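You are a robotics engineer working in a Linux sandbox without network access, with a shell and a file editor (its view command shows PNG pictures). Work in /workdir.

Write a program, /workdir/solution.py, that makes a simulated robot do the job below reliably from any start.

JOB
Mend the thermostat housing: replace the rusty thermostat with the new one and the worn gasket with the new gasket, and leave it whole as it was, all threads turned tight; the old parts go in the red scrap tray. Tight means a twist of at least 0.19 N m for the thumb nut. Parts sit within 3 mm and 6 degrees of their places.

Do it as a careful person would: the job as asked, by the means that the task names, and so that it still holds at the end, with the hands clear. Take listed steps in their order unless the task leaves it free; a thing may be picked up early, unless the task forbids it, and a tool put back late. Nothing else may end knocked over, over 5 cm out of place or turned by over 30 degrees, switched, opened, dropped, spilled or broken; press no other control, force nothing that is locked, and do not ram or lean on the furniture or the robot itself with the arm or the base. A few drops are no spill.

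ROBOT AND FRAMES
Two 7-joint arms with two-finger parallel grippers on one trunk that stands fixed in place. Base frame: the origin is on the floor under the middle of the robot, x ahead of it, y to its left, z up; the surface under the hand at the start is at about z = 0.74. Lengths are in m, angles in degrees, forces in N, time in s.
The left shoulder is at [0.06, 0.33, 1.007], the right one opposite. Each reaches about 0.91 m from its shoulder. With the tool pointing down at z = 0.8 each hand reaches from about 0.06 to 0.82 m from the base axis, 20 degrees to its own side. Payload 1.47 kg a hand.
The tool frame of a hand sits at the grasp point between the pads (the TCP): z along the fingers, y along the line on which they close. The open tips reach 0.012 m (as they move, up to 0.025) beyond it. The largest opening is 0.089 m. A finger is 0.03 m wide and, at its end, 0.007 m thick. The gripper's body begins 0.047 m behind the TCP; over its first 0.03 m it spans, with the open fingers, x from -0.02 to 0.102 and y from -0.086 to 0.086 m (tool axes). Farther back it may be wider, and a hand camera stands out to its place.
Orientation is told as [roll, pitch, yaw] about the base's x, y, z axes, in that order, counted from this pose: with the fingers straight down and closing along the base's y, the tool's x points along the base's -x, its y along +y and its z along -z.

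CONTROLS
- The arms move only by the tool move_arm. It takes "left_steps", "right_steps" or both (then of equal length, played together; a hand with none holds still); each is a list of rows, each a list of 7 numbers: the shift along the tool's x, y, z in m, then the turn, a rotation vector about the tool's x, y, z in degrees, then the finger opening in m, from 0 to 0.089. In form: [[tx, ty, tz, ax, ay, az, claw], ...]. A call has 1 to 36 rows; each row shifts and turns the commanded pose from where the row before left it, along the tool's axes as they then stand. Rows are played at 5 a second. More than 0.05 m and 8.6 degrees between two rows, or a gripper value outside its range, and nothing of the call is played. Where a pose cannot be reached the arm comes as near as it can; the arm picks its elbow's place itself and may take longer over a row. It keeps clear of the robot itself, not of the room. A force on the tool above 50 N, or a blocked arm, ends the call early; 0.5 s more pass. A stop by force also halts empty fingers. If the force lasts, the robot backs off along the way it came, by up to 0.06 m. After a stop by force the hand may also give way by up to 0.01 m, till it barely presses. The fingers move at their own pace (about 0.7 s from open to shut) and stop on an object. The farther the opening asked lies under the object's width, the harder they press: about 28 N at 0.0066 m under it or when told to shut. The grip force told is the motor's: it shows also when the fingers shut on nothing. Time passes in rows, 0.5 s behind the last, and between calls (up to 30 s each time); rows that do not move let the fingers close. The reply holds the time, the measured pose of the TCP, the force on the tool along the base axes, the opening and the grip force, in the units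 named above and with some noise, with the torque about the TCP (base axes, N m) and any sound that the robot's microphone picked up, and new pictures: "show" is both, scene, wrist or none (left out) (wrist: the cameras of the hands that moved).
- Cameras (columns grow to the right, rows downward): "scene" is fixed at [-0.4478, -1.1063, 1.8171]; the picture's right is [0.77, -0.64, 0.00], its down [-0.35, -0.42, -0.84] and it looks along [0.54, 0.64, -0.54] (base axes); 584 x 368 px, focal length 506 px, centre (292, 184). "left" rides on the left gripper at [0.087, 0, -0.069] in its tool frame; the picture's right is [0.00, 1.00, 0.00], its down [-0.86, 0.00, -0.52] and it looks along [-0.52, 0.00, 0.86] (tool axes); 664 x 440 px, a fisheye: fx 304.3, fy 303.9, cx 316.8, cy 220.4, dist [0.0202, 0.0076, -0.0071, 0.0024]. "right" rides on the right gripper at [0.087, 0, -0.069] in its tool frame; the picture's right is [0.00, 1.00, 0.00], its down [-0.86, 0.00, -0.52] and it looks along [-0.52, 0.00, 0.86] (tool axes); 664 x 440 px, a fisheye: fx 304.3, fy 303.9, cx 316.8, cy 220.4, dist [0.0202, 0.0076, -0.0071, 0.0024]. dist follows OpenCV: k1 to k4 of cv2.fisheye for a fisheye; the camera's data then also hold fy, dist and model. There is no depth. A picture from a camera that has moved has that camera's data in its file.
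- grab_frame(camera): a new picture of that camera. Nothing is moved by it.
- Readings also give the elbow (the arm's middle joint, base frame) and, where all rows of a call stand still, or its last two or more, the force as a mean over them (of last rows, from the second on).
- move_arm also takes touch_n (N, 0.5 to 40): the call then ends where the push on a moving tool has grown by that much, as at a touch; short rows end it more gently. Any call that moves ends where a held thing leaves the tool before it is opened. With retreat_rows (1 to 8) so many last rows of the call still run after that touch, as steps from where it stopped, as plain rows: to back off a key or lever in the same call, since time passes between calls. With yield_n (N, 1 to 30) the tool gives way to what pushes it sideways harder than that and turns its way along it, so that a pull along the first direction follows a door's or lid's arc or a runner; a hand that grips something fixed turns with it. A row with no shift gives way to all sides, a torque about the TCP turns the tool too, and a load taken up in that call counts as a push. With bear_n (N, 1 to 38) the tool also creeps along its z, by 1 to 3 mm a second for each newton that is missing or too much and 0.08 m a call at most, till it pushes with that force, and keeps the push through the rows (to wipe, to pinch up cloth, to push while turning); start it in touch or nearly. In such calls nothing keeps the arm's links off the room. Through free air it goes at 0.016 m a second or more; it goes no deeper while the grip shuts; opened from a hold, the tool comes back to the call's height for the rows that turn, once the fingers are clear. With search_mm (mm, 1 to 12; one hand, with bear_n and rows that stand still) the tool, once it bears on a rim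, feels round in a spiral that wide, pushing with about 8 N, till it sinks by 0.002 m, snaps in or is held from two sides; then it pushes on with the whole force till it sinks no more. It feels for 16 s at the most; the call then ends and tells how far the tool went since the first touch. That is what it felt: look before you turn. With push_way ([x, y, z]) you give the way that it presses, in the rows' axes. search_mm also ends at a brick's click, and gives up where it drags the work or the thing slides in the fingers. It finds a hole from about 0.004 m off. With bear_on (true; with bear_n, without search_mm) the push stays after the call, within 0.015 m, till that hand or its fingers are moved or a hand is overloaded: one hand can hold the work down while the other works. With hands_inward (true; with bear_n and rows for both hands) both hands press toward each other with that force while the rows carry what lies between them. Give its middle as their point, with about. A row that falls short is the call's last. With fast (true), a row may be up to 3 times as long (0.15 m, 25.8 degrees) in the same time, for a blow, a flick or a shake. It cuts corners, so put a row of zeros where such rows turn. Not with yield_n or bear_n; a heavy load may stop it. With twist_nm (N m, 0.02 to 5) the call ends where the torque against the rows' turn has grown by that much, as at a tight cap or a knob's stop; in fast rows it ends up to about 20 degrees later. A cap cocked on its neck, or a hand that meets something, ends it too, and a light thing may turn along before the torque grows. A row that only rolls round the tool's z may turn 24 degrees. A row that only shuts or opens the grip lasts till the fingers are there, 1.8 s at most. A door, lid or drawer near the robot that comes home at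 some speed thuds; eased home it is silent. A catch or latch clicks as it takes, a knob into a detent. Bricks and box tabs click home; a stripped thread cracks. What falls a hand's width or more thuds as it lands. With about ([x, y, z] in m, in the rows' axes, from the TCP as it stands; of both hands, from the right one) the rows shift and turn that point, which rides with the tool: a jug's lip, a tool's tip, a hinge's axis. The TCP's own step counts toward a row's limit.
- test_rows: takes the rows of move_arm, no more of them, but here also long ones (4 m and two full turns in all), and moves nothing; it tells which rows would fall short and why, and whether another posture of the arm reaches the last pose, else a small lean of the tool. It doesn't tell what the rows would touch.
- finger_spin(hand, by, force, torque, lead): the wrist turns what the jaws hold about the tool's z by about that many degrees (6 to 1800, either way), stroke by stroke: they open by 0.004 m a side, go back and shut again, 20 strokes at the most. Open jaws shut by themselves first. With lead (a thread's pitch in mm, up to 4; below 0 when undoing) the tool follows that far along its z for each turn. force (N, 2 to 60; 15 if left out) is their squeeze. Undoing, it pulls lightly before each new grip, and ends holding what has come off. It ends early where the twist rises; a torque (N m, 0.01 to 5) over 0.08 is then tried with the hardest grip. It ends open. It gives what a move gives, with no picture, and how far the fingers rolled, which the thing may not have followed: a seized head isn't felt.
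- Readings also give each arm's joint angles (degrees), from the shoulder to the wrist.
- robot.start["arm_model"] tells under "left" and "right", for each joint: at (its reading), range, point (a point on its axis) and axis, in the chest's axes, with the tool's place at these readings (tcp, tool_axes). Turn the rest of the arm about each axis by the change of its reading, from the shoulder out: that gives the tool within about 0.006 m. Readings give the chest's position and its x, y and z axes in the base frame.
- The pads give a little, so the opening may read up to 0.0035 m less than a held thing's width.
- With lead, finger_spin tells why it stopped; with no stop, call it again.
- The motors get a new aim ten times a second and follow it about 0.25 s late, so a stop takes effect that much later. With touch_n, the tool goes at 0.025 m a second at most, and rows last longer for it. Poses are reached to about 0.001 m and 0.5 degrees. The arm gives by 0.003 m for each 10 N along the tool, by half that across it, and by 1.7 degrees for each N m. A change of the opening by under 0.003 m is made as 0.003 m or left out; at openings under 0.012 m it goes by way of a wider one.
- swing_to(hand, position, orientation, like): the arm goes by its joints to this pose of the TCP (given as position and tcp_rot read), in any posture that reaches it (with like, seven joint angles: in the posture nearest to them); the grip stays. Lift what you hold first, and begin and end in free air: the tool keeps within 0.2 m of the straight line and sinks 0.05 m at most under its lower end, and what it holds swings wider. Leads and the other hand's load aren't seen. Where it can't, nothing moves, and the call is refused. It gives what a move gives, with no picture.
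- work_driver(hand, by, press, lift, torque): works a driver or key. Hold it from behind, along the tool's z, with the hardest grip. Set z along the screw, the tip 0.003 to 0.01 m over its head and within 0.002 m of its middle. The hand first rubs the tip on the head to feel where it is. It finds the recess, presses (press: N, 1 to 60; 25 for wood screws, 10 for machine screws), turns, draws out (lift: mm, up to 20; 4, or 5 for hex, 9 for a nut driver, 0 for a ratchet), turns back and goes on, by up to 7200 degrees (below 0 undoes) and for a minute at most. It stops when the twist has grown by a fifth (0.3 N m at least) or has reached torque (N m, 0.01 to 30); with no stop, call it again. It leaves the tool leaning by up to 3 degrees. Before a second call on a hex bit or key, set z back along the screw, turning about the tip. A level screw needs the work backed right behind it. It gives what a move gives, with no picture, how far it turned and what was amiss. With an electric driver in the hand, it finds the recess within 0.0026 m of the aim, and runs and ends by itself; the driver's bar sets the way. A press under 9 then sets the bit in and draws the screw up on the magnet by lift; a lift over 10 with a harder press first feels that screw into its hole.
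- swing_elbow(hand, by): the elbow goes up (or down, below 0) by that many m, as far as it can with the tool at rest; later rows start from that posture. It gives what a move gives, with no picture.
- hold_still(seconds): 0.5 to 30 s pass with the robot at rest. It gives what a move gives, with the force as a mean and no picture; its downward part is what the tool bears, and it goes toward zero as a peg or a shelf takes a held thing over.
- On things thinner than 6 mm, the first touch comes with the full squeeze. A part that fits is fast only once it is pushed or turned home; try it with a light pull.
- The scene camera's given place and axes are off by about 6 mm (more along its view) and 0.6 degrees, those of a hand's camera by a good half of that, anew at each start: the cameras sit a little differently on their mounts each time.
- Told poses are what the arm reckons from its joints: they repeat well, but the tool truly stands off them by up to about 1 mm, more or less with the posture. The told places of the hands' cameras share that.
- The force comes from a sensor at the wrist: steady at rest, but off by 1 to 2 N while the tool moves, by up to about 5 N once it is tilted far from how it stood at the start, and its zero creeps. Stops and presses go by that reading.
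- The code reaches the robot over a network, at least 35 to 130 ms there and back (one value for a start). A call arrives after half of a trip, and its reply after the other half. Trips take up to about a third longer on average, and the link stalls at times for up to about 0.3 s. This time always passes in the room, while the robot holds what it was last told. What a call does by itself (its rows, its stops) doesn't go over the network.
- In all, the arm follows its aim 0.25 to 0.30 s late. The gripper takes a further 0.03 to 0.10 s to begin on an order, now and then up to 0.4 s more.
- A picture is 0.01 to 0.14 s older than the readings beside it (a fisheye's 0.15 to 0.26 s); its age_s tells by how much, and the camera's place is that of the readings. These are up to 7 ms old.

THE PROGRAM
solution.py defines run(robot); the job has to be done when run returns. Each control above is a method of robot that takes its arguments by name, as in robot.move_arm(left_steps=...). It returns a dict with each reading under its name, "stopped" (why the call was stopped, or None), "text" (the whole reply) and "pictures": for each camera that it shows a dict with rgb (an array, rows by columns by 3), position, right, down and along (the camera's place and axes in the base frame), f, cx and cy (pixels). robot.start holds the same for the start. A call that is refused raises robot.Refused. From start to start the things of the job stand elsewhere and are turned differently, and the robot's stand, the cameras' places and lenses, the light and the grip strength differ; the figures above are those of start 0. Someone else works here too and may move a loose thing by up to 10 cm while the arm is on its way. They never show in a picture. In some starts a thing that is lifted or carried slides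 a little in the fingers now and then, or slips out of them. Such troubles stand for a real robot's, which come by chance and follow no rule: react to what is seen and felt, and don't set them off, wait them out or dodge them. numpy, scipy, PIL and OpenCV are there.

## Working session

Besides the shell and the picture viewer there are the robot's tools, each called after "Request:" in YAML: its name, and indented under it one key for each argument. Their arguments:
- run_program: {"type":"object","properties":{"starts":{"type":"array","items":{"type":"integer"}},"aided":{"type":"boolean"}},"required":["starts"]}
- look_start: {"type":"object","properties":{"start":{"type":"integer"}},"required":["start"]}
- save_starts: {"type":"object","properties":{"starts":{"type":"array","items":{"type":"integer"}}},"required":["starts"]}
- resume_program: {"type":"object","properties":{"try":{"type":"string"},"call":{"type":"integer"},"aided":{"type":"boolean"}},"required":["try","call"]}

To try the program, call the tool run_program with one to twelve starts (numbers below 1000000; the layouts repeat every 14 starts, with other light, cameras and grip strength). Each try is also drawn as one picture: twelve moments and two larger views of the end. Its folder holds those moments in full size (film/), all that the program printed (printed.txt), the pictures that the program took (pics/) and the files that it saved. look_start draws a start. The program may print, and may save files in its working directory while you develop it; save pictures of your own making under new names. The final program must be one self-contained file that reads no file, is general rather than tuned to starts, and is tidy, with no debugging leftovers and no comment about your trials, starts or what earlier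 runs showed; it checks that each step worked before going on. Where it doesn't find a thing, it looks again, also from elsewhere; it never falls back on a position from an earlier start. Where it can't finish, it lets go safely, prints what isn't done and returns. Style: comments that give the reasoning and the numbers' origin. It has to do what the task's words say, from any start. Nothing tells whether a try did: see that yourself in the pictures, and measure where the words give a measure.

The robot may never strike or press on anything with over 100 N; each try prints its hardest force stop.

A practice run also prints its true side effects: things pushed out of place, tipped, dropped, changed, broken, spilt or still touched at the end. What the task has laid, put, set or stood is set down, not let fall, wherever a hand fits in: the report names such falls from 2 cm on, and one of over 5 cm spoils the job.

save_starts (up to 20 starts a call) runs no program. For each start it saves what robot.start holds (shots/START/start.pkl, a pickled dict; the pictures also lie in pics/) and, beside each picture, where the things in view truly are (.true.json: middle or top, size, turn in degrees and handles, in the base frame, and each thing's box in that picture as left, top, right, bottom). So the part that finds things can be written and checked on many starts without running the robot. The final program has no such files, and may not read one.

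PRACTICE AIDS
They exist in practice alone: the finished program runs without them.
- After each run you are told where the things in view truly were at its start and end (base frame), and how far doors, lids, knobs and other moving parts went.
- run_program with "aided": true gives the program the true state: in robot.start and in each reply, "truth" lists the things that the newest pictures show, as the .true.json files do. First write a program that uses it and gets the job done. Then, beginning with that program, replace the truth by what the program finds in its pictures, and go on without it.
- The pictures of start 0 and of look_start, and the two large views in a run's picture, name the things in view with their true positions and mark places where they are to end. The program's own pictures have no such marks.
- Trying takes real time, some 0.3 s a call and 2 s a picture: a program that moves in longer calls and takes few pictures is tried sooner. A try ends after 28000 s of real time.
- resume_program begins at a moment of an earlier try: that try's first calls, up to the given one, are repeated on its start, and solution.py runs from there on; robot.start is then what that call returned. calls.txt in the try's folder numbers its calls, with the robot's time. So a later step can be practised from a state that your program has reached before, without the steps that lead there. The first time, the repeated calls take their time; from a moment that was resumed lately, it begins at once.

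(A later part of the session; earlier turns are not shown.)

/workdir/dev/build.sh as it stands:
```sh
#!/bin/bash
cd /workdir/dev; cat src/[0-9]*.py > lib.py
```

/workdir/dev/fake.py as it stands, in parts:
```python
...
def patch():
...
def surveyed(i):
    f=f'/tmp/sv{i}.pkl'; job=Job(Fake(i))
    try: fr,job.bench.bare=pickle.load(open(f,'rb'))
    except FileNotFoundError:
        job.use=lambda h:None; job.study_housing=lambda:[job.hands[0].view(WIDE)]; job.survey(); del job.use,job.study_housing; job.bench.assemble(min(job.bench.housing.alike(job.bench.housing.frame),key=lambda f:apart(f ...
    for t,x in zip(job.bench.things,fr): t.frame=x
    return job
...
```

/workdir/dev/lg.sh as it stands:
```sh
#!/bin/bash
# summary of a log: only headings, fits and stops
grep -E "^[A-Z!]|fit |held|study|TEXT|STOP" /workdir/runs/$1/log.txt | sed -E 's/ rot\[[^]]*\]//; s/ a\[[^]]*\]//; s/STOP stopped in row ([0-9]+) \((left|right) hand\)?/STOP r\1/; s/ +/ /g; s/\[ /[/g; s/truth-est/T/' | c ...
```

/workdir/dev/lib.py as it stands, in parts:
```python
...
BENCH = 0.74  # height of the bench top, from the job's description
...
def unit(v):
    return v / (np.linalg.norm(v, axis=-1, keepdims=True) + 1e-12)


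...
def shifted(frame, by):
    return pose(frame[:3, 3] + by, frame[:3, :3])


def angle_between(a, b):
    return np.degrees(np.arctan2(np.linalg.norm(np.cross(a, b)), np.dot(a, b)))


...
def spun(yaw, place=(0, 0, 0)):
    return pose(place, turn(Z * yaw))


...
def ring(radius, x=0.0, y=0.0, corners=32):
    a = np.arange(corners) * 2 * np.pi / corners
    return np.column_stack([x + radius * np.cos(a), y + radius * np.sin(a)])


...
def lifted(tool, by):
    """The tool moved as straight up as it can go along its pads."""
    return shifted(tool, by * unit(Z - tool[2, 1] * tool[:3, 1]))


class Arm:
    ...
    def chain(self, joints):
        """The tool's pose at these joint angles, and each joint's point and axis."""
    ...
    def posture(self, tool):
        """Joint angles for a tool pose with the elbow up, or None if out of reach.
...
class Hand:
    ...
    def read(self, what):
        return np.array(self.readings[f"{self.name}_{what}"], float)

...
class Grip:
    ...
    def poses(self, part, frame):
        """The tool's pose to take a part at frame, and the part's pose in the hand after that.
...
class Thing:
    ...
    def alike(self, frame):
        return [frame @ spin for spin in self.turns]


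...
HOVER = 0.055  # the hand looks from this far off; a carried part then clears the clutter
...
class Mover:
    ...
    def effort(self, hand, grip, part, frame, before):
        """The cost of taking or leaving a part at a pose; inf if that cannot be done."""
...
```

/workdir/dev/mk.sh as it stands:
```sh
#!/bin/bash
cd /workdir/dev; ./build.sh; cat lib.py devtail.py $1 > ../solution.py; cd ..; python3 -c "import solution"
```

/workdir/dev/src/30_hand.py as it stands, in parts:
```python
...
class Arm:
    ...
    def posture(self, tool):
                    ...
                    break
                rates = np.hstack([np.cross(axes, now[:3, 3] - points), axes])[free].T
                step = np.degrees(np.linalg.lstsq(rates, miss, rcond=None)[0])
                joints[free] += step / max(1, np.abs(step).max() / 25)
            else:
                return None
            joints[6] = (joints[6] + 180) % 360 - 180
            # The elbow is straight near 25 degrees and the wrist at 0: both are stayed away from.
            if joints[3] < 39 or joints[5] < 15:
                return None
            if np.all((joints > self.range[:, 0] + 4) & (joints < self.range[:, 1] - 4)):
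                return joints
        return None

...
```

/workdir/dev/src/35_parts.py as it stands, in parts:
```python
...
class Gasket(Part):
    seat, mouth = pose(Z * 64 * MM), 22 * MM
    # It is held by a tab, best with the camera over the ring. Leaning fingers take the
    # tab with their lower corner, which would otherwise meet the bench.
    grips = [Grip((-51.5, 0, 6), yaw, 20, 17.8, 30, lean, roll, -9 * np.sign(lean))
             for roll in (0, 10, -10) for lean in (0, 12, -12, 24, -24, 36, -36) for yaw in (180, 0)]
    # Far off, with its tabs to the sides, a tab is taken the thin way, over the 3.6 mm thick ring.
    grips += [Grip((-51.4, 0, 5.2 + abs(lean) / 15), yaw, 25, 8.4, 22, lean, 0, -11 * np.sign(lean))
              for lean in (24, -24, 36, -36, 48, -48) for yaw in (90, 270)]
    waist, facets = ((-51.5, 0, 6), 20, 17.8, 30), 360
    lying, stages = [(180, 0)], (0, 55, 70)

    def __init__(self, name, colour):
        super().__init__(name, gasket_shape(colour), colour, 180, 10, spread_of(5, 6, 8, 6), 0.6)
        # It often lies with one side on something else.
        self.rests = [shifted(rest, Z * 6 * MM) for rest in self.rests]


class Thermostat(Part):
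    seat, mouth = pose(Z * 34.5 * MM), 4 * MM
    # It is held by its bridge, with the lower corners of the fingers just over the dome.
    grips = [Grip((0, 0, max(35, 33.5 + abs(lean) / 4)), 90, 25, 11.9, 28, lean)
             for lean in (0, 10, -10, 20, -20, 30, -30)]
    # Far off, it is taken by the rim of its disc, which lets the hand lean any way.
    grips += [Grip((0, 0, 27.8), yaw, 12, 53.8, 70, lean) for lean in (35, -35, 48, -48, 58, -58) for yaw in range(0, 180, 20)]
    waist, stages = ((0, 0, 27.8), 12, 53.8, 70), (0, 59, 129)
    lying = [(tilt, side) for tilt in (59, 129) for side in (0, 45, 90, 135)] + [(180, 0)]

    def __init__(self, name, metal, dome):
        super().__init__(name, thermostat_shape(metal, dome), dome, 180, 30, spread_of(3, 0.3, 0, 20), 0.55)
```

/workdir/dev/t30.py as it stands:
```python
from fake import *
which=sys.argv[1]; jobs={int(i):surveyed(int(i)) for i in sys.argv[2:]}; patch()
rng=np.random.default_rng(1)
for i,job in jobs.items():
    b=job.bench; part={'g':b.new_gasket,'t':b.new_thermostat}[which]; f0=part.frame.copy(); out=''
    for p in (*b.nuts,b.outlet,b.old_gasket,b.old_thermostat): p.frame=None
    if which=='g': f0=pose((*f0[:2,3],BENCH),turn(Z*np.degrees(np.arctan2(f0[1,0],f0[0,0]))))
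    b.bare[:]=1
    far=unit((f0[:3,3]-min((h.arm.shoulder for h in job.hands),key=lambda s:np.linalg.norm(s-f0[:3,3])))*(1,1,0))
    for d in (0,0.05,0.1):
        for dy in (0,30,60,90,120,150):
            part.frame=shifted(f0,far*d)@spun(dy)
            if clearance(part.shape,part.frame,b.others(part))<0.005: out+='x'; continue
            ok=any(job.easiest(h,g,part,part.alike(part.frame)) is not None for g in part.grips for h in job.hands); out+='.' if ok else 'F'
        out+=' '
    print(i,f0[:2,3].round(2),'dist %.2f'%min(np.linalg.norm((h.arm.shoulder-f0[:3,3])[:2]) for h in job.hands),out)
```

```bash
cd /workdir/dev; sed -i 's/if joints\[3\] < 39 or joints\[5\] < 15:/if joints[3] < 39 or abs(joints[5]) < 15:/' src/30_hand.py; ./build.sh; time python3 t30.py t 10 3 5; ls ../runs | tail -20; cat ../runs/021_start108/printed.txt | tail; ./lg.sh 021_start108 | tail -30
```

```text
10 [0.8  0.01] dist 0.80 ...... ...... FFFFFF 
3 [ 0.65 -0.12] dist 0.62 ...... ...... ...... 
5 [ 0.61 -0.23] dist 0.56 ...... xx...x xxxxxx 
017_start7
018_start12
019_start12
020_start12
021_start100
021_start101
021_start102
021_start103
021_start104
021_start106
021_start107
021_start108
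021_start109
021_start110
021_start112
021_start117
022_start104
022_start117
023_start106
023_start110
new thermostat: the fingers missed it; trying again
Stopped, because the new thermostat is out of reach. Not done: fit the new thermostat; fit the new gasket; fit the water outlet; fit the left thumb nut; fit the right thumb nut; make sure that the left thumb nut is tight; make sure that the right thumb nut is tight.
 fit scrap tray q0.39 l0.41 s0.40 [637.6 382.9 751.5] yaw 80.2 tilt 0.0 | T [0.4 4.1 0.5] yaw -10 tilt 0
 fit scrap tray q0.81 l0.83 s0.82 [638.3 386.7 751.5] yaw 80.1 tilt 0.0 | T [-0.3 0.3 0.5] yaw -10 tilt 0
 156 320.4 l 10r d[-0.1 0. 14. ] touch_n=2.5 -> [592.2 423.5 770.2] w18.0 F[-0.1 -0.2 1.1] T0.01 J7 -20 STOP r8: the force on the tool changed by as m
 fit worn gasket q0.69 l0.46 s0.56 [643.6 414.7 750.3] yaw -9.6 tilt 0.9 | T [0.4 0.3 -0.3] yaw -10 tilt 0
 fit worn gasket q0.71 l0.46 s0.57 [643.5 414.7 750.5] yaw -9.6 tilt 1.4 | T [0.5 0.3 -0.5] yaw -10 tilt 0
PICK rusty thermostat ('left', 0, 'tool tilt 0', 'goal', array([656., 313., 744.]), 'tilt 0')
 fit rusty thermostat q0.43 l0.39 s0.41 [695. 118.9 797.7] yaw -0.3 tilt 0.0 | T [-0. 1.1 0.3] yaw 0 tilt 0
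 fit rusty thermostat q0.52 l0.46 s0.49 [695. 118.4 798.6] yaw -0.3 tilt 0.0 | T [0. 1.6 -0.6] yaw 0 tilt 0
SET_DOWN rusty thermostat
 fit rusty thermostat q0.66 l0.72 s0.69 [656.1 312.6 821.6] yaw 20.3 tilt 0.6 | T [-1.1 1.4 -0.6] yaw 20 tilt 0
 fit rusty thermostat q0.73 l0.73 s0.73 [655.9 313.2 821.3] yaw 20.2 tilt 2.2 | T [-0.9 0.8 -0.3] yaw 20 tilt 0
 held [-1.4 -0.1 60.7] [-0.2 -2.1 0. ] nominal [0. 0. 60.]
 fit scrap tray q0.85 l0.65 s0.74 [637.8 385.9 751.5] yaw 79.9 tilt 0.0 | T [0.2 1.1 0.5] yaw -10 tilt 0
 fit scrap tray q0.85 l0.73 s0.78 [637.8 385.9 751.5] yaw 79.9 tilt 0.0 | T [0.2 1.1 0.5] yaw -10 tilt 0
 174 351.5 l 10r d[-0.5 0. 14. ] touch_n=2.5 -> [654.4 312.9 805.9] w12.0 F[0.3 -0.2 0.4] T0.01 J7 -70 STOP r7: the force on the tool changed by as mu
 fit rusty thermostat q0.64 l0.42 s0.52 [654.9 312.2 767.2] yaw 20.3 tilt 0.0 | T [0.1 -0.2 -0.2] yaw 20 tilt 0
 fit rusty thermostat q0.67 l0.43 s0.53 [655. 312. 767.5] yaw 20.1 tilt 0.0 | T [0. -0. -0.5] yaw 20 tilt 0
PICK new thermostat ('left', 5, 'tool tilt 30', 'goal', array([440., 40., 740.]), 'tilt 0')
 fit new thermostat q0.29 l0.24 s0.26 [799.3 12.2 763.2] yaw 95.8 tilt 0.0 | T [-0.3 2.8 -0.2] yaw 94 tilt 0
 fit new thermostat q0.90 l0.65 s0.76 [799.5 15. 763.1] yaw 94.7 tilt 0.0 | T [-0.5 0. -0.1] yaw 94 tilt 0
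!!! Mishap pick the fingers missed it
FREE_HAND
FIND new thermostat
 fit new thermostat q0.81 l0.57 s0.68 [867.3 30.7 763.1] yaw 96.7 tilt 0.0 | T [-0.3 0.3 0.9] yaw 97 tilt 0
 fit new thermostat q0.80 l0.56 s0.67 [867.3 30.6 763.2] yaw 97.0 tilt 0.5 | T [-0.3 0.4 0.8] yaw 97 tilt 0
 fit new thermostat q0.70 l0.67 s0.68 [867.1 30.8 763.5] yaw 98.2 tilt 0.0 | T [-0.1 0.2 0.5] yaw 97 tilt 0
 fit new thermostat q0.73 l0.67 s0.70 [867. 30.8 763.6] yaw 98.6 tilt 0.8 | T [0. 0.2 0.4] yaw 97 tilt 0
FREE_HAND
PARK
END real 576 cpu 32
real	0m2.797s
user	0m2.920s
sys	0m0.052s
```

```bash
cd /workdir/dev; cat > t32.py <<'E'
from fake import *
job=surveyed(10); patch(); b=job.bench; part=b.new_thermostat; f0=part.frame.copy()
for p in (*b.nuts,b.outlet,b.old_gasket,b.old_thermostat): p.frame=None
b.bare[:]=1
h=job.hands[0]
print(h.arm.range)
far=unit((f0[:3,3]-h.arm.shoulder)*(1,1,0))
for d in (0.05,0.07,0.08,0.09,0.1):
    part.frame=shifted(f0,far*d); print(d,part.frame[:3,3])
    for g in part.grips[7:]:
        for fr in part.alike(part.frame):
            t=g.poses(part,fr)[0]; q=h.arm.posture(t); q2=h.arm.posture(lifted(t,HOVER))
            if q is not None: print('   lean %.0f'%angle_between(t[:3,2],-Z),q.round(),None if q2 is None else q2.round(),job.effort(h,g,part,fr,q))
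E
python3 t32.py
```

```text
[[-175.  175.]
 [-116.  118.]
 [-175.  175.]
 [  -3.  181.]
 [-175.  175.]
 [ -95.  178.]
 [-175.  175.]]
0.05 [ 0.845 -0.006  0.74 ]
   lean 58 [ 19.  78.   0.  42.  77.  30. -96.] [ 19.  70.   0.  49.  75.  31. -93.] inf
   lean 58 [ 27.  77.   0.  44. -80.  27.  97.] [ 27.  69.   0.  51. -76.  28.  93.] 1.5784607728347
   lean 58 [19. 78.  0. 42. 77. 30. 84.] [19. 70.  0. 49. 75. 31. 87.] inf
   lean 58 [ 27.  77.   0.  44. -80.  27. -83.] [ 27.  69.   0.  51. -76.  28. -87.] inf
0.07 [ 0.863 -0.014  0.74 ]
0.08 [ 0.873 -0.018  0.74 ]
0.09 [ 0.882 -0.022  0.74 ]
0.1 [ 0.891 -0.026  0.74 ]
```

```bash
cd /workdir/dev; cat > t32.py <<'E'
from fake import *
job=surveyed(10); patch(); b=job.bench; part=b.new_thermostat; f0=part.frame.copy()
h=job.hands[0]
for j4 in (20,25,30,35,39,45,60):
    t,p,a=h.arm.chain(np.array([0,60,0,j4,0,30,0.])); w=t[:3,3]-0.247*t[:3,2]; print(j4,np.linalg.norm(w-h.arm.shoulder),np.linalg.norm(t[:3,3]-h.arm.shoulder), np.linalg.norm(p[5]-p[1]))
print(h.arm.points,h.arm.axes,h.arm.at)
E
python3 t32.py
```

```text
20 0.7010560651850416 0.890317334698019 0.6485422698781692
25 0.7032345959153866 0.8871782231785313 0.6486436533661828
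30 0.7041066302520399 0.8825416921477578 0.6475186963932974
35 0.7036703887744508 0.8764196028776796 0.6451695842370555
39 0.7023799454584536 0.8704627886545806 0.6424118901722846
45 0.6988793077887466 0.8597857390112768 0.636819523579249
60 0.6819895669564058 0.8242169901606221 0.6153042372788887
[[ 0.06   0.33   1.007]
 [ 0.06   0.33   1.007]
 [-0.007  0.494  1.24 ]
 [ 0.029  0.469  1.269]
 [ 0.283  0.252  1.379]
 [ 0.283  0.252  1.379]
 [ 0.337  0.199  1.282]] [[ 0.     0.    -1.   ]
 [ 0.926  0.378  0.   ]
 [ 0.228 -0.56  -0.796]
 [ 0.69   0.67  -0.274]
 [-0.714  0.693 -0.104]
 [ 0.696  0.718  0.   ]
 [-0.    -0.     1.   ]] [  67.82  -37.24  -26.87  117.94  -16.     95.97 -135.81]
```

```bash
cd /workdir/runs/021_start108; grep -n -A16 "PICK new thermostat" log.txt | cut -c1-220; ls; cat printed.txt
```

```text
237:PICK new thermostat ('left', 5, 'tool tilt 30', 'goal', array([440.,  40., 740.]), 'tilt 0')
238-  178  360.8 l swing_to  -> [787.4   9.8 858. ] rot[   0.    29.9 -172.7] w28.4 F[0.  0.5 2.1] T-0.03 J7 48 
239-  179  361.7 l 1r d[0. 0. 0.] a[0. 0. 0.] show=wrist -> [787.2  10.1 857.9] rot[   0.    29.9 -172.6] w28.4 F[-0.2  0.7  1.8] m1.8 T-0.05 J7 48 
240-      fit new thermostat q0.29 l0.24 s0.26 [799.3  12.2 763.2] yaw 95.8 tilt 0.0 | truth-est [-0.3  2.8 -0.2] yaw 94 tilt 0
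241-      fit new thermostat q0.90 l0.65 s0.76 [799.5  15.  763.1] yaw 94.7 tilt 0.0 | truth-est [-0.5  0.  -0.1] yaw 94 tilt 0
242-  180  363.0 l 2r d[ 0.1 -4.   0.1] a[-1.4  0.   2.4]  -> [786.6  14.  857.3] rot[   0.    29.9 -175.1] w28.4 F[-0.4  0.5  1.9] T-0.03 J7 45 
243-  181  364.0 l 2r d[ 0.4  0.1 -0. ] a[-0.1  0.1  0.1]  -> [787.7  13.6 857.7] rot[   0.    29.9 -175.1] w28.4 F[-0.2  0.5  2. ] T-0.03 J7 45 
244-  182  365.1 l 2r d[-0.4 -0.3 -0.1] a[-0.1  0.1  0.1]  -> [786.6  14.1 857.6] rot[   0.    29.9 -175.6] w28.4 F[-0.5  0.7  2.2] T-0.05 J7 45 
245-  183  366.2 l 2r d[0.3 0.1 0.2] a[ 0.1  0.1 -0.2]  -> [787.7  13.8 858.1] rot[   0.2   30.3 -175. ] w28.4 F[-0.4  0.6  2. ] T-0.04 J7 46 
246-  184  368.7 l 9r d[-22.6   0.   38.9] a[0. 0. 0.] touch_n=5 -> [787.5  14.  812.7] rot[   0.2   30.3 -175. ] w28.4 F[-0.3  0.6  2. ] T-0.03 J7 48 
247-  185  370.4 l 5r d[-5.   0.   8.6] a[0. 0. 0.] touch_n=3 -> [787.4  14.  802.7] rot[   0.2   30.3 -175. ] w28.4 F[-0.4  0.5  2.2] T-0.03 J7 48 
248-  186  371.7 l 1r d[0. 0. 0.] a[0. 0. 0.]  -> [787.3  14.  802.8] rot[   0.2   30.3 -175. ] w2.4 F[-0.5  0.4  2.1] m2.2 T-0.03 J7 48 
249-!!! Mishap pick the fingers missed it
250-FREE_HAND
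251-  187  373.0 l 1r d[0. 0. 0.] a[0. 0. 0.]  -> [787.3  14.  802.8] rot[   0.2   30.3 -175. ] w27.6 F[-0.4  0.6  2.1] m2.1 T-0.03 J7 48 
252-  188  375.9 l 11r d[ 27.7  -0.  -47.5] a[0. 0. 0.] touch_n=8 -> [787.3  14.  857.8] rot[   0.2   30.3 -175. ] w27.6 F[-0.4  0.4  1.7] T-0.02 J7 46 
253-FIND new thermostat
003l.pkl
005l.pkl
009l.pkl
058l.pkl
064l.pkl
068l.pkl
118l.pkl
124l.pkl
127l.pkl
135l.pkl
141l.pkl
145l.pkl
153l.pkl
159l.pkl
162l.pkl
171l.pkl
177l.pkl
179l.pkl
191l.pkl
193l.pkl
195l.pkl
197l.pkl
calls.txt
film
film.png
log.txt
pics
printed.txt
solution.py
new thermostat: the fingers missed it; trying again
Stopped, because the new thermostat is out of reach. Not done: fit the new thermostat; fit the new gasket; fit the water outlet; fit the left thumb nut; fit the right thumb nut; make sure that the left thumb nut is tight; make sure that the right thumb nut is tight.
```

```bash
cd /workdir/dev; python3 - <<'E'
import re
s=open('src/35_parts.py').read()
s=s.replace("""             for lean in (0, 10, -10, 20, -20, 30, -30)]
    # Far off, it is taken""","""             for lean in (0, 10, -10, 20, -20, 30, -30, 40, -40, 50, -50, 58, -58)]
    # Far off, it is taken""")
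open('src/35_parts.py','w').write(s)
E
./build.sh; cat > t32.py <<'E'
from fake import *
job=surveyed(10); patch(); b=job.bench; part=b.new_thermostat; f0=part.frame.copy()
for p in (*b.nuts,b.outlet,b.old_gasket,b.old_thermostat): p.frame=None
b.bare[:]=1
h=job.hands[0]
for pl in [(.867,.031),(.88,.03),(.895,.0),(.87,-.05),(.87,.08)]:
    part.frame=spun(97,(*pl,BENCH)); print(pl)
    for h in job.hands:
      for k,g in enumerate(part.grips):
        for fr in part.alike(part.frame):
            t=g.poses(part,fr)[0]; q=h.arm.posture(t); q2=h.arm.posture(lifted(t,HOVER))
            if q is not None: print('  ',h.name,k,' lean %.0f'%angle_between(t[:3,2],-Z),q.round(),None if q2 is None else q2.round(),job.effort(h,g,part,fr,q))
E
python3 t32.py
```

```text
(0.867, 0.031)
   left 9  lean 50 [ 24.  73.   0.  47. -58.  27.  76.] [ 24.  66.   0.  51. -54.  29.  71.] 1.3497786428869474
   left 10  lean 50 [  24.   73.    0.   47.  -58.   27. -104.] [  24.   66.    0.   51.  -54.   29. -109.] inf
   left 11  lean 58 [ 24.  71.   0.  50. -81.  26.  97.] [ 24.  64.   0.  55. -76.  27.  92.] 0.9605498305672754
   left 12  lean 58 [ 24.  71.   0.  50. -81.  26. -83.] [ 24.  64.   0.  55. -76.  27. -88.] inf
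   left 35  lean 48 [ 21.  78.   0.  43. -46.  18.  57.] [ 21.  70.   0.  49. -43.  20.  54.] 1.7164087097167786
   left 44  lean 48 [  21.   78.    0.   43.  -46.   18. -123.] [  21.   70.    0.   49.  -43.   20. -126.] inf
   left 51  lean 58 [ 19.  78.   0.  43.  81.  20. -93.] [ 19.  69.   0.  50.  77.  21. -90.] inf
   left 60  lean 58 [19. 78.  0. 43. 81. 20. 87.] [19. 69.  0. 50. 77. 21. 90.] inf
   right 11  lean 58 [ 24.  78.   0.  40. -72.  15.  81.] [ 24.  70.   0.  47. -68.  16.  76.] 1.964256708912297
   right 12  lean 58 [ 24.  78.   0.  40. -72.  15. -99.] [  24.   70.    0.   47.  -68.   16. -104.] inf
(0.88, 0.03)
   left 11  lean 58 [ 23.  76.   0.  43. -75.  26.  90.] [ 24.  68.   0.  48. -71.  27.  86.] 1.7263093269849008
   left 12  lean 58 [ 23.  76.   0.  43. -75.  26. -90.] [ 24.  68.   0.  48. -71.  27. -94.] inf
(0.895, 0.0)
(0.87, -0.05)
   right 7  lean 40 [ 20.  71.   0.  49. -22.  22.  31.] [ 20.  65.   0.  52. -20.  26.  28.] 1.0798631356430015
   right 8  lean 40 [  20.   71.    0.   49.  -22.   22. -149.] [  20.   65.    0.   52.  -20.   26. -152.] 1.544406328337325
   right 35  lean 48 [ 21.  77.   0.  42. -51.  23.  65.] [ 21.  69.   0.  48. -48.  24.  62.] 1.7733995527550932
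   right 37  lean 48 [ 19.  76.   0.  45.  49.  18. -60.] [ 18.  68.   0.  51.  45.  19. -56.] 1.495121764952279
   right 44  lean 48 [  21.   77.    0.   42.  -51.   23. -115.] [  21.   69.    0.   48.  -48.   24. -118.] inf
   right 46  lean 48 [ 19.  76.   0.  45.  49.  18. 120.] [ 18.  68.   0.  51.  45.  19. 124.] inf
   right 53  lean 58 [ 20.  76.   0.  45. -83.  20.  96.] [ 20.  68.   0.  52. -79.  20.  91.] 1.45162862441749
   right 62  lean 58 [ 20.  76.   0.  45. -83.  20. -84.] [ 20.  68.   0.  52. -79.  20. -89.] inf
(0.87, 0.08)
   left 7  lean 40 [ 20.  71.   0.  48. -36.  30.  53.] [ 20.  65.   0.  50. -32.  33.  50.] 1.239848871796101
   left 8  lean 40 [  20.   71.    0.   48.  -36.   30. -127.] [  20.   65.    0.   50.  -32.   33. -130.] inf
   left 9  lean 50 [ 19.  67.   0.  56. -64.  22.  80.] [ 19.  61.   0.  60. -58.  24.  74.] 0.4093936520339298
   left 10  lean 50 [  19.   67.    0.   56.  -64.   22. -100.] [  19.   61.    0.   60.  -58.   24. -106.] inf
   left 11  lean 58 [ 19.  66.   0.  58. -89.  22. 103.] [ 19.  60.   0.  62. -83.  22.  97.] 0.21072384646635883
   left 12  lean 58 [ 19.  66.   0.  58. -89.  22. -77.] [ 19.  60.   0.  62. -83.  22. -83.] inf
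   left 16  lean 35 [ 17.  77.   0.  40.   8.  29. -12.] [ 17.  70.   0.  44.   7.  32. -11.] 2.0117601292924974
   left 25  lean 35 [ 17.  77.   0.  40.   8.  29. 168.] [ 17.  70.   0.  44.   7.  32. 169.] inf
   left 33  lean 48 [ 15.  75.   0.  46.  56.  25. -73.] [ 15.  67.   0.  52.  52.  27. -69.] inf
   left 42  lean 48 [ 15.  75.   0.  46.  56.  25. 107.] [ 15.  67.   0.  51.  52.  27. 111.] inf
   left 51  lean 58 [  15.   74.    0.   50.   85.   24. -101.] [ 15.  66.   0.  55.  81.  24. -96.] inf
   left 54  lean 58 [ 22.  77.   0.  44. -77.  33.  98.] [ 22.  69.   0.  50. -75.  34.  95.] inf
   left 60  lean 58 [15. 74.  0. 50. 85. 24. 79.] [15. 66.  0. 55. 81. 24. 84.] inf
   left 63  lean 58 [ 22.  77.   0.  44. -77.  33. -82.] [ 22.  69.   0.  50. -75.  34. -85.] inf
```

```bash
cd /workdir/runs; grep -h "PICK .*gasket" 021*/log.txt 017*/log.txt | cut -c1-60 | sort | uniq -c; cd ../dev; time python3 fake.py 1 0 1 2 3 4 5 6 7 8 9 10 11 12 13 | grep -E "start|gasket|!!"
```

```text
      2 PICK new gasket ('left', 0)
      1 PICK new gasket ('left', 0, 'tool tilt 0', 'goal', array([64
      1 PICK new gasket ('left', 0, 'tool tilt 0', 'goal', array([69
      3 PICK new gasket ('right', 0)
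      1 PICK new gasket ('right', 0, 'tool tilt 0', 'goal', array([5
      1 PICK new gasket ('right', 0, 'tool tilt 1', 'goal', array([6
      1 PICK new gasket ('right', 0, 'tool tilt 10', 'goal', array([
      2 PICK new gasket ('right', 0, 'tool tilt 11', 'goal', array([
      2 PICK new gasket ('right', 0, 'tool tilt 12', 'goal', array([
      1 PICK new gasket ('right', 0, 'tool tilt 14', 'goal', array([
      1 PICK new gasket ('right', 0, 'tool tilt 9', 'goal', array([4
      2 PICK new gasket ('right', 0, 'tool tilt 9', 'goal', array([5
      2 PICK new gasket ('right', 10)
      1 PICK new gasket ('right', 20, 'tool tilt 14', 'goal', array(
      5 PICK worn gasket ('left', 0)
      1 PICK worn gasket ('left', 0, 'tool tilt 0', 'goal', array([4
      4 PICK worn gasket ('left', 0, 'tool tilt 0', 'goal', array([5
      5 PICK worn gasket ('left', 0, 'tool tilt 0', 'goal', array([6
      2 PICK worn gasket ('left', 0, 'tool tilt 0', 'goal', array([7
      1 PICK worn gasket ('right', 0)
start 0 ok 8.5s swings 43
 worn gasket: left grip 0 from [0.644 0.116 0.804] to [0.58  0.391 0.744]
 new gasket: right grip 0 from [ 0.483 -0.34   0.748] to [0.644 0.116 0.804]
start 1 ok 8.4s swings 41
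 worn gasket: left grip 0 from [ 0.593 -0.032  0.804] to [0.593 0.187 0.744]
 new gasket: right grip 0 from [ 0.604 -0.452  0.753] to [ 0.593 -0.032  0.804]
start 2 ok 8.4s swings 43
 worn gasket: left grip 0 from [0.646 0.02  0.804] to [0.775 0.255 0.744]
 new gasket: right grip 0 from [ 0.66  -0.428  0.754] to [0.646 0.02  0.804]
start 3 ok 8.2s swings 43
 worn gasket: left grip 0 from [ 0.545 -0.031  0.804] to [0.59  0.233 0.744]
 new gasket: right grip 0 from [ 0.344 -0.307  0.751] to [ 0.545 -0.031  0.804]
start 4 ok 7.2s swings 42
 worn gasket: left grip 0 from [0.593 0.169 0.804] to [0.579 0.397 0.744]
 new gasket: right grip 0 from [ 0.63  -0.268  0.747] to [0.593 0.169 0.804]
start 5 ok 7.9s swings 41
 worn gasket: left grip 0 from [ 0.546 -0.03   0.804] to [0.599 0.27  0.744]
 new gasket: right grip 0 from [ 0.603 -0.478  0.742] to [ 0.546 -0.03   0.804]
start 6 ok 8.4s swings 50
 worn gasket: left grip 0 from [0.643 0.172 0.804] to [0.734 0.429 0.744]
 new gasket: right grip 24 from [ 0.682 -0.243  0.744] to [0.5  0.44 0.74]
 new gasket: left grip 0 from [0.5  0.44 0.74] to [0.643 0.172 0.804]
start 7 ok 9.3s swings 46
 worn gasket: left grip 0 from [0.648 0.169 0.804] to [0.754 0.378 0.744]
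 new gasket: right grip 6 from [ 0.769 -0.252  0.746] to [ 0.47 -0.09  0.74]
 new gasket: left grip 0 from [ 0.47 -0.09  0.74] to [0.648 0.169 0.804]
start 8 ok 8.5s swings 43
 worn gasket: left grip 0 from [0.594 0.072 0.804] to [0.606 0.292 0.744]
 new gasket: right grip 0 from [ 0.731 -0.359  0.749] to [0.594 0.072 0.804]
start 9 ok 8.0s swings 41
 worn gasket: left grip 0 from [ 0.595 -0.03   0.804] to [0.68  0.175 0.744]
 new gasket: right grip 0 from [ 0.544 -0.502  0.753] to [ 0.595 -0.03   0.804]
start 10 ok 9.7s swings 47
 worn gasket: left grip 0 from [0.695 0.118 0.804] to [0.633 0.357 0.744]
 new gasket: right grip 0 from [ 0.737 -0.278  0.758] to [ 0.51 -0.14  0.74]
 new gasket: left grip 0 from [ 0.51 -0.14  0.74] to [0.695 0.118 0.804]
start 11 ok 8.1s swings 39
 worn gasket: left grip 0 from [0.592 0.02  0.804] to [0.466 0.322 0.744]
 new gasket: right grip 0 from [ 0.559 -0.396  0.745] to [0.592 0.02  0.804]
start 12 ok 8.6s swings 49
 worn gasket: left grip 0 from [0.694 0.169 0.804] to [0.648 0.46  0.744]
 new gasket: right grip 10 from [ 0.799 -0.242  0.752] to [ 0.53 -0.1   0.74]
 new gasket: left grip 0 from [ 0.53 -0.1   0.74] to [0.694 0.169 0.804]
start 13 ok 8.1s swings 41
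 worn gasket: right grip 0 from [ 0.643 -0.03   0.804] to [0.58  0.208 0.744]
 new gasket: right grip 0 from [ 0.614 -0.437  0.751] to [ 0.643 -0.03   0.804]
real	1m59.995s
user	2m0.080s
sys	0m0.091s
```

```bash
cd /workdir/dev; python3 - <<'E'
s=open('src/35_parts.py').read()
s=s.replace("""             for roll in (0, 10, -10) for lean in (0, 12, -12, 24, -24, 36, -36) for yaw in (180, 0)]""","""             for roll in (0, 10, -10) for lean in (0, 12, -12, 24, -24, 36, -36) for yaw in (180, 0) if yaw or lean]""")
s=s.replace("""    # It is held by a tab, best with the camera over the ring. Leaning fingers take the
    # tab with their lower corner, which would otherwise meet the bench.""","""    # It is held by a tab, best with the camera over the ring, which the fingers would else hide.
    # Leaning fingers take the tab with their lower corner, which would otherwise meet the bench.""")
open('src/35_parts.py','w').write(s)
E
./mk.sh; python3 fake.py 1 6 7 12 | grep -E "start|gasket|!!"
```

```text
start 6 ok 8.5s swings 50
 worn gasket: left grip 0 from [0.643 0.172 0.804] to [0.734 0.429 0.744]
 new gasket: right grip 22 from [ 0.682 -0.243  0.744] to [0.5  0.44 0.74]
 new gasket: left grip 0 from [0.5  0.44 0.74] to [0.643 0.172 0.804]
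start 7 ok 9.0s swings 46
 worn gasket: left grip 0 from [0.648 0.169 0.804] to [0.754 0.378 0.744]
 new gasket: right grip 5 from [ 0.769 -0.252  0.746] to [ 0.47 -0.09  0.74]
 new gasket: left grip 0 from [ 0.47 -0.09  0.74] to [0.648 0.169 0.804]
start 12 ok 8.6s swings 49
 worn gasket: left grip 0 from [0.694 0.169 0.804] to [0.648 0.46  0.744]
 new gasket: right grip 9 from [ 0.799 -0.242  0.752] to [ 0.53 -0.1   0.74]
 new gasket: left grip 0 from [ 0.53 -0.1   0.74] to [0.694 0.169 0.804]
```

Request:
run_program:
  starts: [108,200,201,202,203,204,205,207,208,209,210,211]
  aided: true

```text
start 108: the program ran to its end; ended at 1180 s after 454 calls; force stops 0; side effects: none; picture: runs/024_start108/film.png
truly, at the start (base frame, m): new thermostat middle [0.799, 0.015, 0.763], turned 4.0 degrees; new gasket middle [0.737, -0.276, 0.762], turned -70.0 degrees; water outlet middle [0.7, 0.12, 0.855], turned -90.0 degrees; thumb nut middle [0.695, 0.174, 0.834], turned -90.0 degrees; thumb nut middle [0.695, 0.066, 0.834], turned -90.0 degrees; worn gasket middle [0.695, 0.12, 0.81], turned -90.0 degrees; red scrap tray top [0.638, 0.387, 0.744], turned -100.0 degrees
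truly, at the end (base frame, m): new thermostat middle [0.799, 0.015, 0.763], turned 4.0 degrees; new gasket middle [0.737, -0.276, 0.762], turned -70.0 degrees; water outlet middle [0.7, 0.121, 0.855], turned -90.0 degrees; thumb nut middle [0.55, 0.209, 0.756], turned 2.0 degrees; thumb nut middle [0.695, 0.066, 0.839], turned -20.0 degrees; worn gasket middle [0.695, 0.12, 0.81], turned -90.0 degrees; red scrap tray top [0.638, 0.387, 0.744], turned -100.0 degrees
right thumb nut: it is caught on something; trying again
water outlet: it is caught on something; trying again
water outlet: it is caught on something; trying again
water outlet: it is caught on something; trying again
water outlet: it is caught on something; trying again
water outlet: it is caught on something; trying again
water outlet: it is caught on something; trying again
water outlet: it is caught on something; trying again
water outlet: it is caught on something; trying again
water outlet: it is caught on something; trying again
water outlet: it is caught on something; trying again
water outlet: it is caught on something; trying again
water outlet: it is caught on something; trying again
water outlet: it is caught on something; trying again
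water outlet: it is caught on something; trying again
Stopped, because all tries with the water outlet failed. Not done: take off the water outlet; scrap the worn gasket; scrap the rusty thermostat; fit the new thermostat; fit the new gasket; fit the water outlet; fit the left thumb nut; fit the right thumb nut; make sure that the left thumb nut is tight; make sure that the right thumb nut is tight.

start 200: the program ran to its end; ended at 837 s after 426 calls; force stops 0; side effects: none; picture: runs/024_start200/film.png
truly, at the start (base frame, m): new thermostat middle [0.485, 0.088, 0.763], turned -166.0 degrees; new gasket middle [0.628, -0.265, 0.757], turned -63.0 degrees; water outlet middle [0.6, 0.17, 0.855], turned -90.0 degrees; thumb nut middle [0.595, 0.224, 0.834], turned -90.0 degrees; thumb nut middle [0.595, 0.116, 0.834], turned -90.0 degrees; worn gasket middle [0.595, 0.17, 0.81], turned -90.0 degrees; red scrap tray top [0.562, 0.42, 0.744], turned -50.0 degrees; belt pulley middle [0.467, -0.23, 0.749], turned -92.0 degrees; drilled block middle [0.575, -0.04, 0.756], turned -90.0 degrees
truly, at the end (base frame, m): new gasket middle [0.595, 0.171, 0.81], turned -90.0 degrees; water outlet middle [0.6, 0.17, 0.855], turned -90.0 degrees; thumb nut middle [0.595, 0.224, 0.834], turned 25.0 degrees; thumb nut middle [0.595, 0.116, 0.834], turned 55.0 degrees; rusty thermostat middle [0.585, 0.347, 0.767], turned -80.0 degrees; worn gasket middle [0.544, 0.442, 0.75], turned -50.0 degrees; red scrap tray top [0.562, 0.42, 0.744], turned -50.0 degrees; red scrap tray middle [0.562, 0.42, 0.752], turned -50.0 degrees; belt pulley middle [0.467, -0.23, 0.749], turned -92.0 degrees
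worn gasket: it slipped out of the fingers; trying again
worn gasket: the worn gasket is not where it was; trying again
The housing is mended.

start 201: the program ran to its end; ended at 754 s after 400 calls; force stops 0; side effects: none; picture: runs/024_start201/film.png
truly, at the start (base frame, m): new thermostat middle [0.611, -0.225, 0.763], turned -79.0 degrees; new gasket middle [0.596, -0.473, 0.757], turned 90.0 degrees; water outlet middle [0.55, -0.03, 0.855], turned -90.0 degrees; thumb nut middle [0.545, 0.024, 0.834], turned -90.0 degrees; thumb nut middle [0.545, -0.084, 0.834], turned -90.0 degrees; worn gasket middle [0.545, -0.03, 0.81], turned -90.0 degrees; red scrap tray top [0.61, 0.244, 0.744], turned -72.0 degrees; drilled block middle [0.525, -0.24, 0.756], turned -90.0 degrees; belt pulley middle [0.417, -0.43, 0.749], turned -92.0 degrees; ribbed board middle [0.555, -0.416, 0.748], turned -60.0 degrees
truly, at the end (base frame, m): new gasket middle [0.545, -0.03, 0.81], turned 90.0 degrees; water outlet middle [0.549, -0.03, 0.855], turned -90.0 degrees; thumb nut middle [0.545, 0.024, 0.834], turned 26.0 degrees; thumb nut middle [0.545, -0.084, 0.834], turned 122.0 degrees; rusty thermostat middle [0.603, 0.168, 0.767], turned -72.0 degrees; worn gasket middle [0.608, 0.272, 0.75], turned 108.0 degrees; red scrap tray top [0.61, 0.244, 0.744], turned -72.0 degrees; belt pulley middle [0.417, -0.43, 0.749], turned -92.0 degrees; ribbed board middle [0.555, -0.416, 0.748], turned -60.0 degrees
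new thermostat: it has been moved; trying again
The housing is mended.

start 202: the program ran to its end; ended at 905 s after 455 calls; force stops 0; side effects: none; picture: runs/024_start202/film.png
truly, at the start (base frame, m): new thermostat middle [0.466, 0.053, 0.763], turned 147.0 degrees; new gasket middle [0.678, -0.242, 0.757], turned 103.0 degrees; water outlet middle [0.65, 0.17, 0.855], turned -90.0 degrees; thumb nut middle [0.645, 0.224, 0.834], turned -90.0 degrees; thumb nut middle [0.645, 0.116, 0.834], turned -90.0 degrees; worn gasket middle [0.645, 0.17, 0.81], turned -90.0 degrees; red scrap tray top [0.751, 0.452, 0.744], turned -121.0 degrees
truly, at the end (base frame, m): new gasket middle [0.645, 0.17, 0.81], turned -90.0 degrees; water outlet middle [0.65, 0.17, 0.855], turned -90.0 degrees; thumb nut middle [0.645, 0.224, 0.834], turned -32.0 degrees; thumb nut middle [0.645, 0.116, 0.834], turned 31.0 degrees; rusty thermostat middle [0.761, 0.529, 0.767], turned -1.0 degrees; worn gasket middle [0.743, 0.424, 0.75], turned -121.0 degrees; red scrap tray top [0.751, 0.452, 0.744], turned -121.0 degrees
new thermostat: it slipped out of the fingers; trying again
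The housing is mended.

start 203: the program ran to its end; ended at 874 s after 445 calls; force stops 0; side effects: none; picture: runs/024_start203/film.png
truly, at the start (base frame, m): new thermostat middle [0.501, 0.037, 0.763], turned 118.0 degrees; new gasket middle [0.761, -0.246, 0.757], turned 158.0 degrees; water outlet middle [0.65, 0.17, 0.855], turned -90.0 degrees; thumb nut middle [0.645, 0.224, 0.834], turned -90.0 degrees; thumb nut middle [0.645, 0.116, 0.834], turned -90.0 degrees; worn gasket middle [0.645, 0.17, 0.81], turned -90.0 degrees; red scrap tray top [0.76, 0.403, 0.744], turned -112.0 degrees; belt pulley middle [0.517, -0.23, 0.749], turned -92.0 degrees; drilled block middle [0.625, -0.04, 0.756], turned -90.0 degrees
truly, at the end (base frame, m): new gasket middle [0.645, 0.169, 0.81], turned -90.0 degrees; water outlet middle [0.65, 0.17, 0.855], turned -90.0 degrees; thumb nut middle [0.645, 0.224, 0.834], turned -29.0 degrees; thumb nut middle [0.645, 0.116, 0.834], turned 59.0 degrees; rusty thermostat middle [0.758, 0.479, 0.767], turned -22.0 degrees; worn gasket middle [0.758, 0.374, 0.75], turned -111.0 degrees; red scrap tray top [0.76, 0.403, 0.744], turned -112.0 degrees
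new thermostat: the fingers missed it; trying again
The housing is mended.

start 204: the program ran to its end; ended at 763 s after 394 calls; force stops 0; side effects: none; picture: runs/024_start204/film.png
truly, at the start (base frame, m): new thermostat middle [0.41, -0.084, 0.763], turned -2.0 degrees; new gasket middle [0.733, -0.364, 0.755], turned -59.0 degrees; water outlet middle [0.6, 0.07, 0.855], turned -90.0 degrees; thumb nut middle [0.595, 0.124, 0.834], turned -90.0 degrees; thumb nut middle [0.595, 0.016, 0.834], turned -90.0 degrees; worn gasket middle [0.595, 0.07, 0.81], turned -90.0 degrees; red scrap tray top [0.603, 0.318, 0.744], turned -77.0 degrees; belt pulley middle [0.467, -0.33, 0.749], turned -92.0 degrees; drilled block middle [0.575, -0.14, 0.756], turned -90.0 degrees; ribbed board middle [0.698, -0.273, 0.748], turned -90.0 degrees
truly, at the end (base frame, m): new gasket middle [0.595, 0.07, 0.81], turned -90.0 degrees; water outlet middle [0.599, 0.07, 0.855], turned -90.0 degrees; thumb nut middle [0.595, 0.124, 0.834], turned -36.0 degrees; thumb nut middle [0.595, 0.016, 0.834], turned 92.0 degrees; rusty thermostat middle [0.557, 0.378, 0.767], turned -77.0 degrees; worn gasket middle [0.609, 0.291, 0.75], turned -77.0 degrees; red scrap tray top [0.603, 0.318, 0.744], turned -77.0 degrees; belt pulley middle [0.467, -0.33, 0.749], turned -92.0 degrees
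new thermostat: it has been moved; trying again
The housing is mended.

start 205: the program ran to its end; ended at 859 s after 414 calls; force stops 0; side effects: none; picture: runs/024_start205/film.png
truly, at the start (base frame, m): new thermostat middle [0.485, -0.355, 0.763], turned 122.0 degrees; new gasket middle [0.542, -0.5, 0.762], turned 105.0 degrees; water outlet middle [0.6, -0.03, 0.855], turned -90.0 degrees; thumb nut middle [0.595, 0.024, 0.834], turned -90.0 degrees; thumb nut middle [0.595, -0.084, 0.834], turned -90.0 degrees; worn gasket middle [0.595, -0.03, 0.81], turned -90.0 degrees; red scrap tray top [0.664, 0.199, 0.744], turned -54.0 degrees
truly, at the end (base frame, m): new gasket middle [0.595, -0.03, 0.81], turned 91.0 degrees; water outlet middle [0.6, -0.03, 0.855], turned -90.0 degrees; thumb nut middle [0.595, 0.024, 0.834], turned 135.0 degrees; thumb nut middle [0.595, -0.084, 0.834], turned 112.0 degrees; rusty thermostat middle [0.681, 0.126, 0.767], turned -85.0 degrees; worn gasket middle [0.648, 0.222, 0.75], turned -55.0 degrees; red scrap tray top [0.664, 0.199, 0.744], turned -54.0 degrees; belt pulley middle [0.495, -0.5, 0.749], turned -69.0 degrees; ribbed board middle [0.597, -0.427, 0.748], turned -66.0 degrees
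water outlet: it slipped out of the fingers; trying again
water outlet: it has been moved; trying again
The housing is mended.

start 207: the program ran to its end; ended at 852 s after 433 calls; force stops 0; side effects: none; picture: runs/024_start207/film.png
truly, at the start (base frame, m): new thermostat middle [0.426, -0.1, 0.763], turned -71.0 degrees; new gasket middle [0.556, -0.389, 0.757], turned 34.0 degrees; water outlet middle [0.6, 0.02, 0.855], turned -90.0 degrees; thumb nut middle [0.595, 0.074, 0.834], turned -90.0 degrees; thumb nut middle [0.595, -0.034, 0.834], turned -90.0 degrees; worn gasket middle [0.595, 0.02, 0.81], turned -90.0 degrees; red scrap tray top [0.484, 0.298, 0.744], turned -59.0 degrees
truly, at the end (base frame, m): new gasket middle [0.594, 0.021, 0.81], turned -90.0 degrees; water outlet middle [0.6, 0.021, 0.855], turned -90.0 degrees; thumb nut middle [0.595, 0.074, 0.834], turned -38.0 degrees; thumb nut middle [0.595, -0.034, 0.834], turned 23.0 degrees; rusty thermostat middle [0.473, 0.374, 0.767], turned -29.0 degrees; worn gasket middle [0.499, 0.274, 0.75], turned -59.0 degrees; red scrap tray top [0.484, 0.298, 0.744], turned -59.0 degrees; belt pulley middle [0.467, -0.38, 0.749], turned -92.0 degrees; red scrap tray middle [0.484, 0.298, 0.752], turned -59.0 degrees
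new thermostat: it slipped out of the fingers; trying again
new gasket: something is in the way of the fingers; trying again
The housing is mended.

start 208: the program ran to its end; ended at 812 s after 423 calls; force stops 0; side effects: none; picture: runs/024_start208/film.png
truly, at the start (base frame, m): new thermostat middle [0.449, 0.012, 0.763], turned -144.0 degrees; new gasket middle [0.802, -0.241, 0.757], turned 39.0 degrees; water outlet middle [0.7, 0.17, 0.855], turned -90.0 degrees; thumb nut middle [0.695, 0.224, 0.834], turned -90.0 degrees; thumb nut middle [0.695, 0.116, 0.834], turned -90.0 degrees; worn gasket middle [0.695, 0.17, 0.81], turned -90.0 degrees; red scrap tray top [0.643, 0.434, 0.744], turned -104.0 degrees
truly, at the end (base frame, m): new gasket middle [0.695, 0.169, 0.81], turned 90.0 degrees; water outlet middle [0.699, 0.171, 0.855], turned -90.0 degrees; thumb nut middle [0.695, 0.224, 0.834], turned -54.0 degrees; thumb nut middle [0.695, 0.116, 0.834], turned 102.0 degrees; rusty thermostat middle [0.655, 0.358, 0.767], turned -74.0 degrees; worn gasket middle [0.652, 0.462, 0.75], turned -104.0 degrees; red scrap tray top [0.643, 0.434, 0.744], turned -104.0 degrees
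water outlet: it has been moved; trying again
The housing is mended.

start 209: the program ran to its end; ended at 748 s after 396 calls; force stops 0; side effects: none; picture: runs/024_start209/film.png
truly, at the start (base frame, m): new thermostat middle [0.501, -0.192, 0.763], turned -157.0 degrees; new gasket middle [0.612, -0.436, 0.758], turned 137.0 degrees; water outlet middle [0.65, -0.03, 0.855], turned -90.0 degrees; thumb nut middle [0.645, 0.024, 0.834], turned -90.0 degrees; thumb nut middle [0.645, -0.084, 0.834], turned -90.0 degrees; worn gasket middle [0.645, -0.03, 0.81], turned -90.0 degrees; red scrap tray top [0.575, 0.235, 0.744], turned -75.0 degrees; drilled block middle [0.625, -0.24, 0.756], turned -90.0 degrees; belt pulley middle [0.517, -0.43, 0.749], turned -92.0 degrees; red scrap tray middle [0.575, 0.235, 0.752], turned -75.0 degrees
truly, at the end (base frame, m): new thermostat middle [0.645, -0.03, 0.798], turned -90.0 degrees; new gasket middle [0.645, -0.03, 0.81], turned -90.0 degrees; water outlet middle [0.65, -0.03, 0.855], turned -90.0 degrees; thumb nut middle [0.645, 0.024, 0.834], turned 85.0 degrees; thumb nut middle [0.645, -0.084, 0.834], turned 78.0 degrees; rusty thermostat middle [0.586, 0.31, 0.767], turned -105.0 degrees; worn gasket middle [0.582, 0.21, 0.75], turned -75.0 degrees; red scrap tray top [0.575, 0.235, 0.744], turned -75.0 degrees; belt pulley middle [0.517, -0.43, 0.749], turned -92.0 degrees
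The housing is mended.

start 210: the program ran to its end; ended at 826 s after 425 calls; force stops 0; side effects: none; picture: runs/024_start210/film.png
truly, at the start (base frame, m): new thermostat middle [0.439, -0.057, 0.763], turned 178.0 degrees; new gasket middle [0.487, -0.345, 0.746], turned -150.0 degrees; water outlet middle [0.65, 0.12, 0.855], turned -90.0 degrees; thumb nut middle [0.645, 0.174, 0.834], turned -90.0 degrees; thumb nut middle [0.645, 0.066, 0.834], turned -90.0 degrees; worn gasket middle [0.645, 0.12, 0.81], turned -90.0 degrees; red scrap tray top [0.567, 0.419, 0.744], turned -60.0 degrees; ribbed board middle [0.499, -0.25, 0.748], turned -69.0 degrees; belt pulley middle [0.393, -0.318, 0.749], turned -71.0 degrees
truly, at the end (base frame, m): new gasket middle [0.646, 0.12, 0.81], turned 90.0 degrees; water outlet middle [0.65, 0.12, 0.855], turned -90.0 degrees; thumb nut middle [0.645, 0.174, 0.834], turned -93.0 degrees; thumb nut middle [0.645, 0.066, 0.834], turned 49.0 degrees; rusty thermostat middle [0.532, 0.479, 0.767], turned -90.0 degrees; worn gasket middle [0.583, 0.395, 0.75], turned -60.0 degrees; red scrap tray top [0.567, 0.419, 0.744], turned -60.0 degrees; belt pulley middle [0.393, -0.318, 0.749], turned -71.0 degrees; red scrap tray middle [0.567, 0.419, 0.752], turned -60.0 degrees; ribbed board middle [0.499, -0.25, 0.748], turned -69.0 degrees
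water outlet: it slipped out of the fingers; trying again
The housing is mended.

start 211: the program ran to its end; ended at 858 s after 407 calls; force stops 0; side effects: none; picture: runs/024_start211/film.png
truly, at the start (base frame, m): new thermostat middle [0.668, -0.269, 0.763], turned -130.0 degrees; new gasket middle [0.604, -0.452, 0.758], turned 163.0 degrees; water outlet middle [0.6, -0.03, 0.855], turned -90.0 degrees; thumb nut middle [0.595, 0.024, 0.834], turned -90.0 degrees; thumb nut middle [0.595, -0.084, 0.834], turned -90.0 degrees; worn gasket middle [0.595, -0.03, 0.81], turned -90.0 degrees; red scrap tray top [0.586, 0.217, 0.744], turned -69.0 degrees
truly, at the end (base frame, m): new gasket middle [0.595, -0.03, 0.81], turned -90.0 degrees; water outlet middle [0.6, -0.03, 0.855], turned -90.0 degrees; thumb nut middle [0.595, 0.024, 0.834], turned 78.0 degrees; thumb nut middle [0.595, -0.084, 0.834], turned 176.0 degrees; rusty thermostat middle [0.639, 0.163, 0.767], turned -70.0 degrees; worn gasket middle [0.577, 0.244, 0.75], turned -69.0 degrees; red scrap tray top [0.586, 0.217, 0.744], turned -69.0 degrees; belt pulley middle [0.467, -0.43, 0.749], turned -92.0 degrees
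water outlet: it slipped out of the fingers; trying again
The housing is mended.
```

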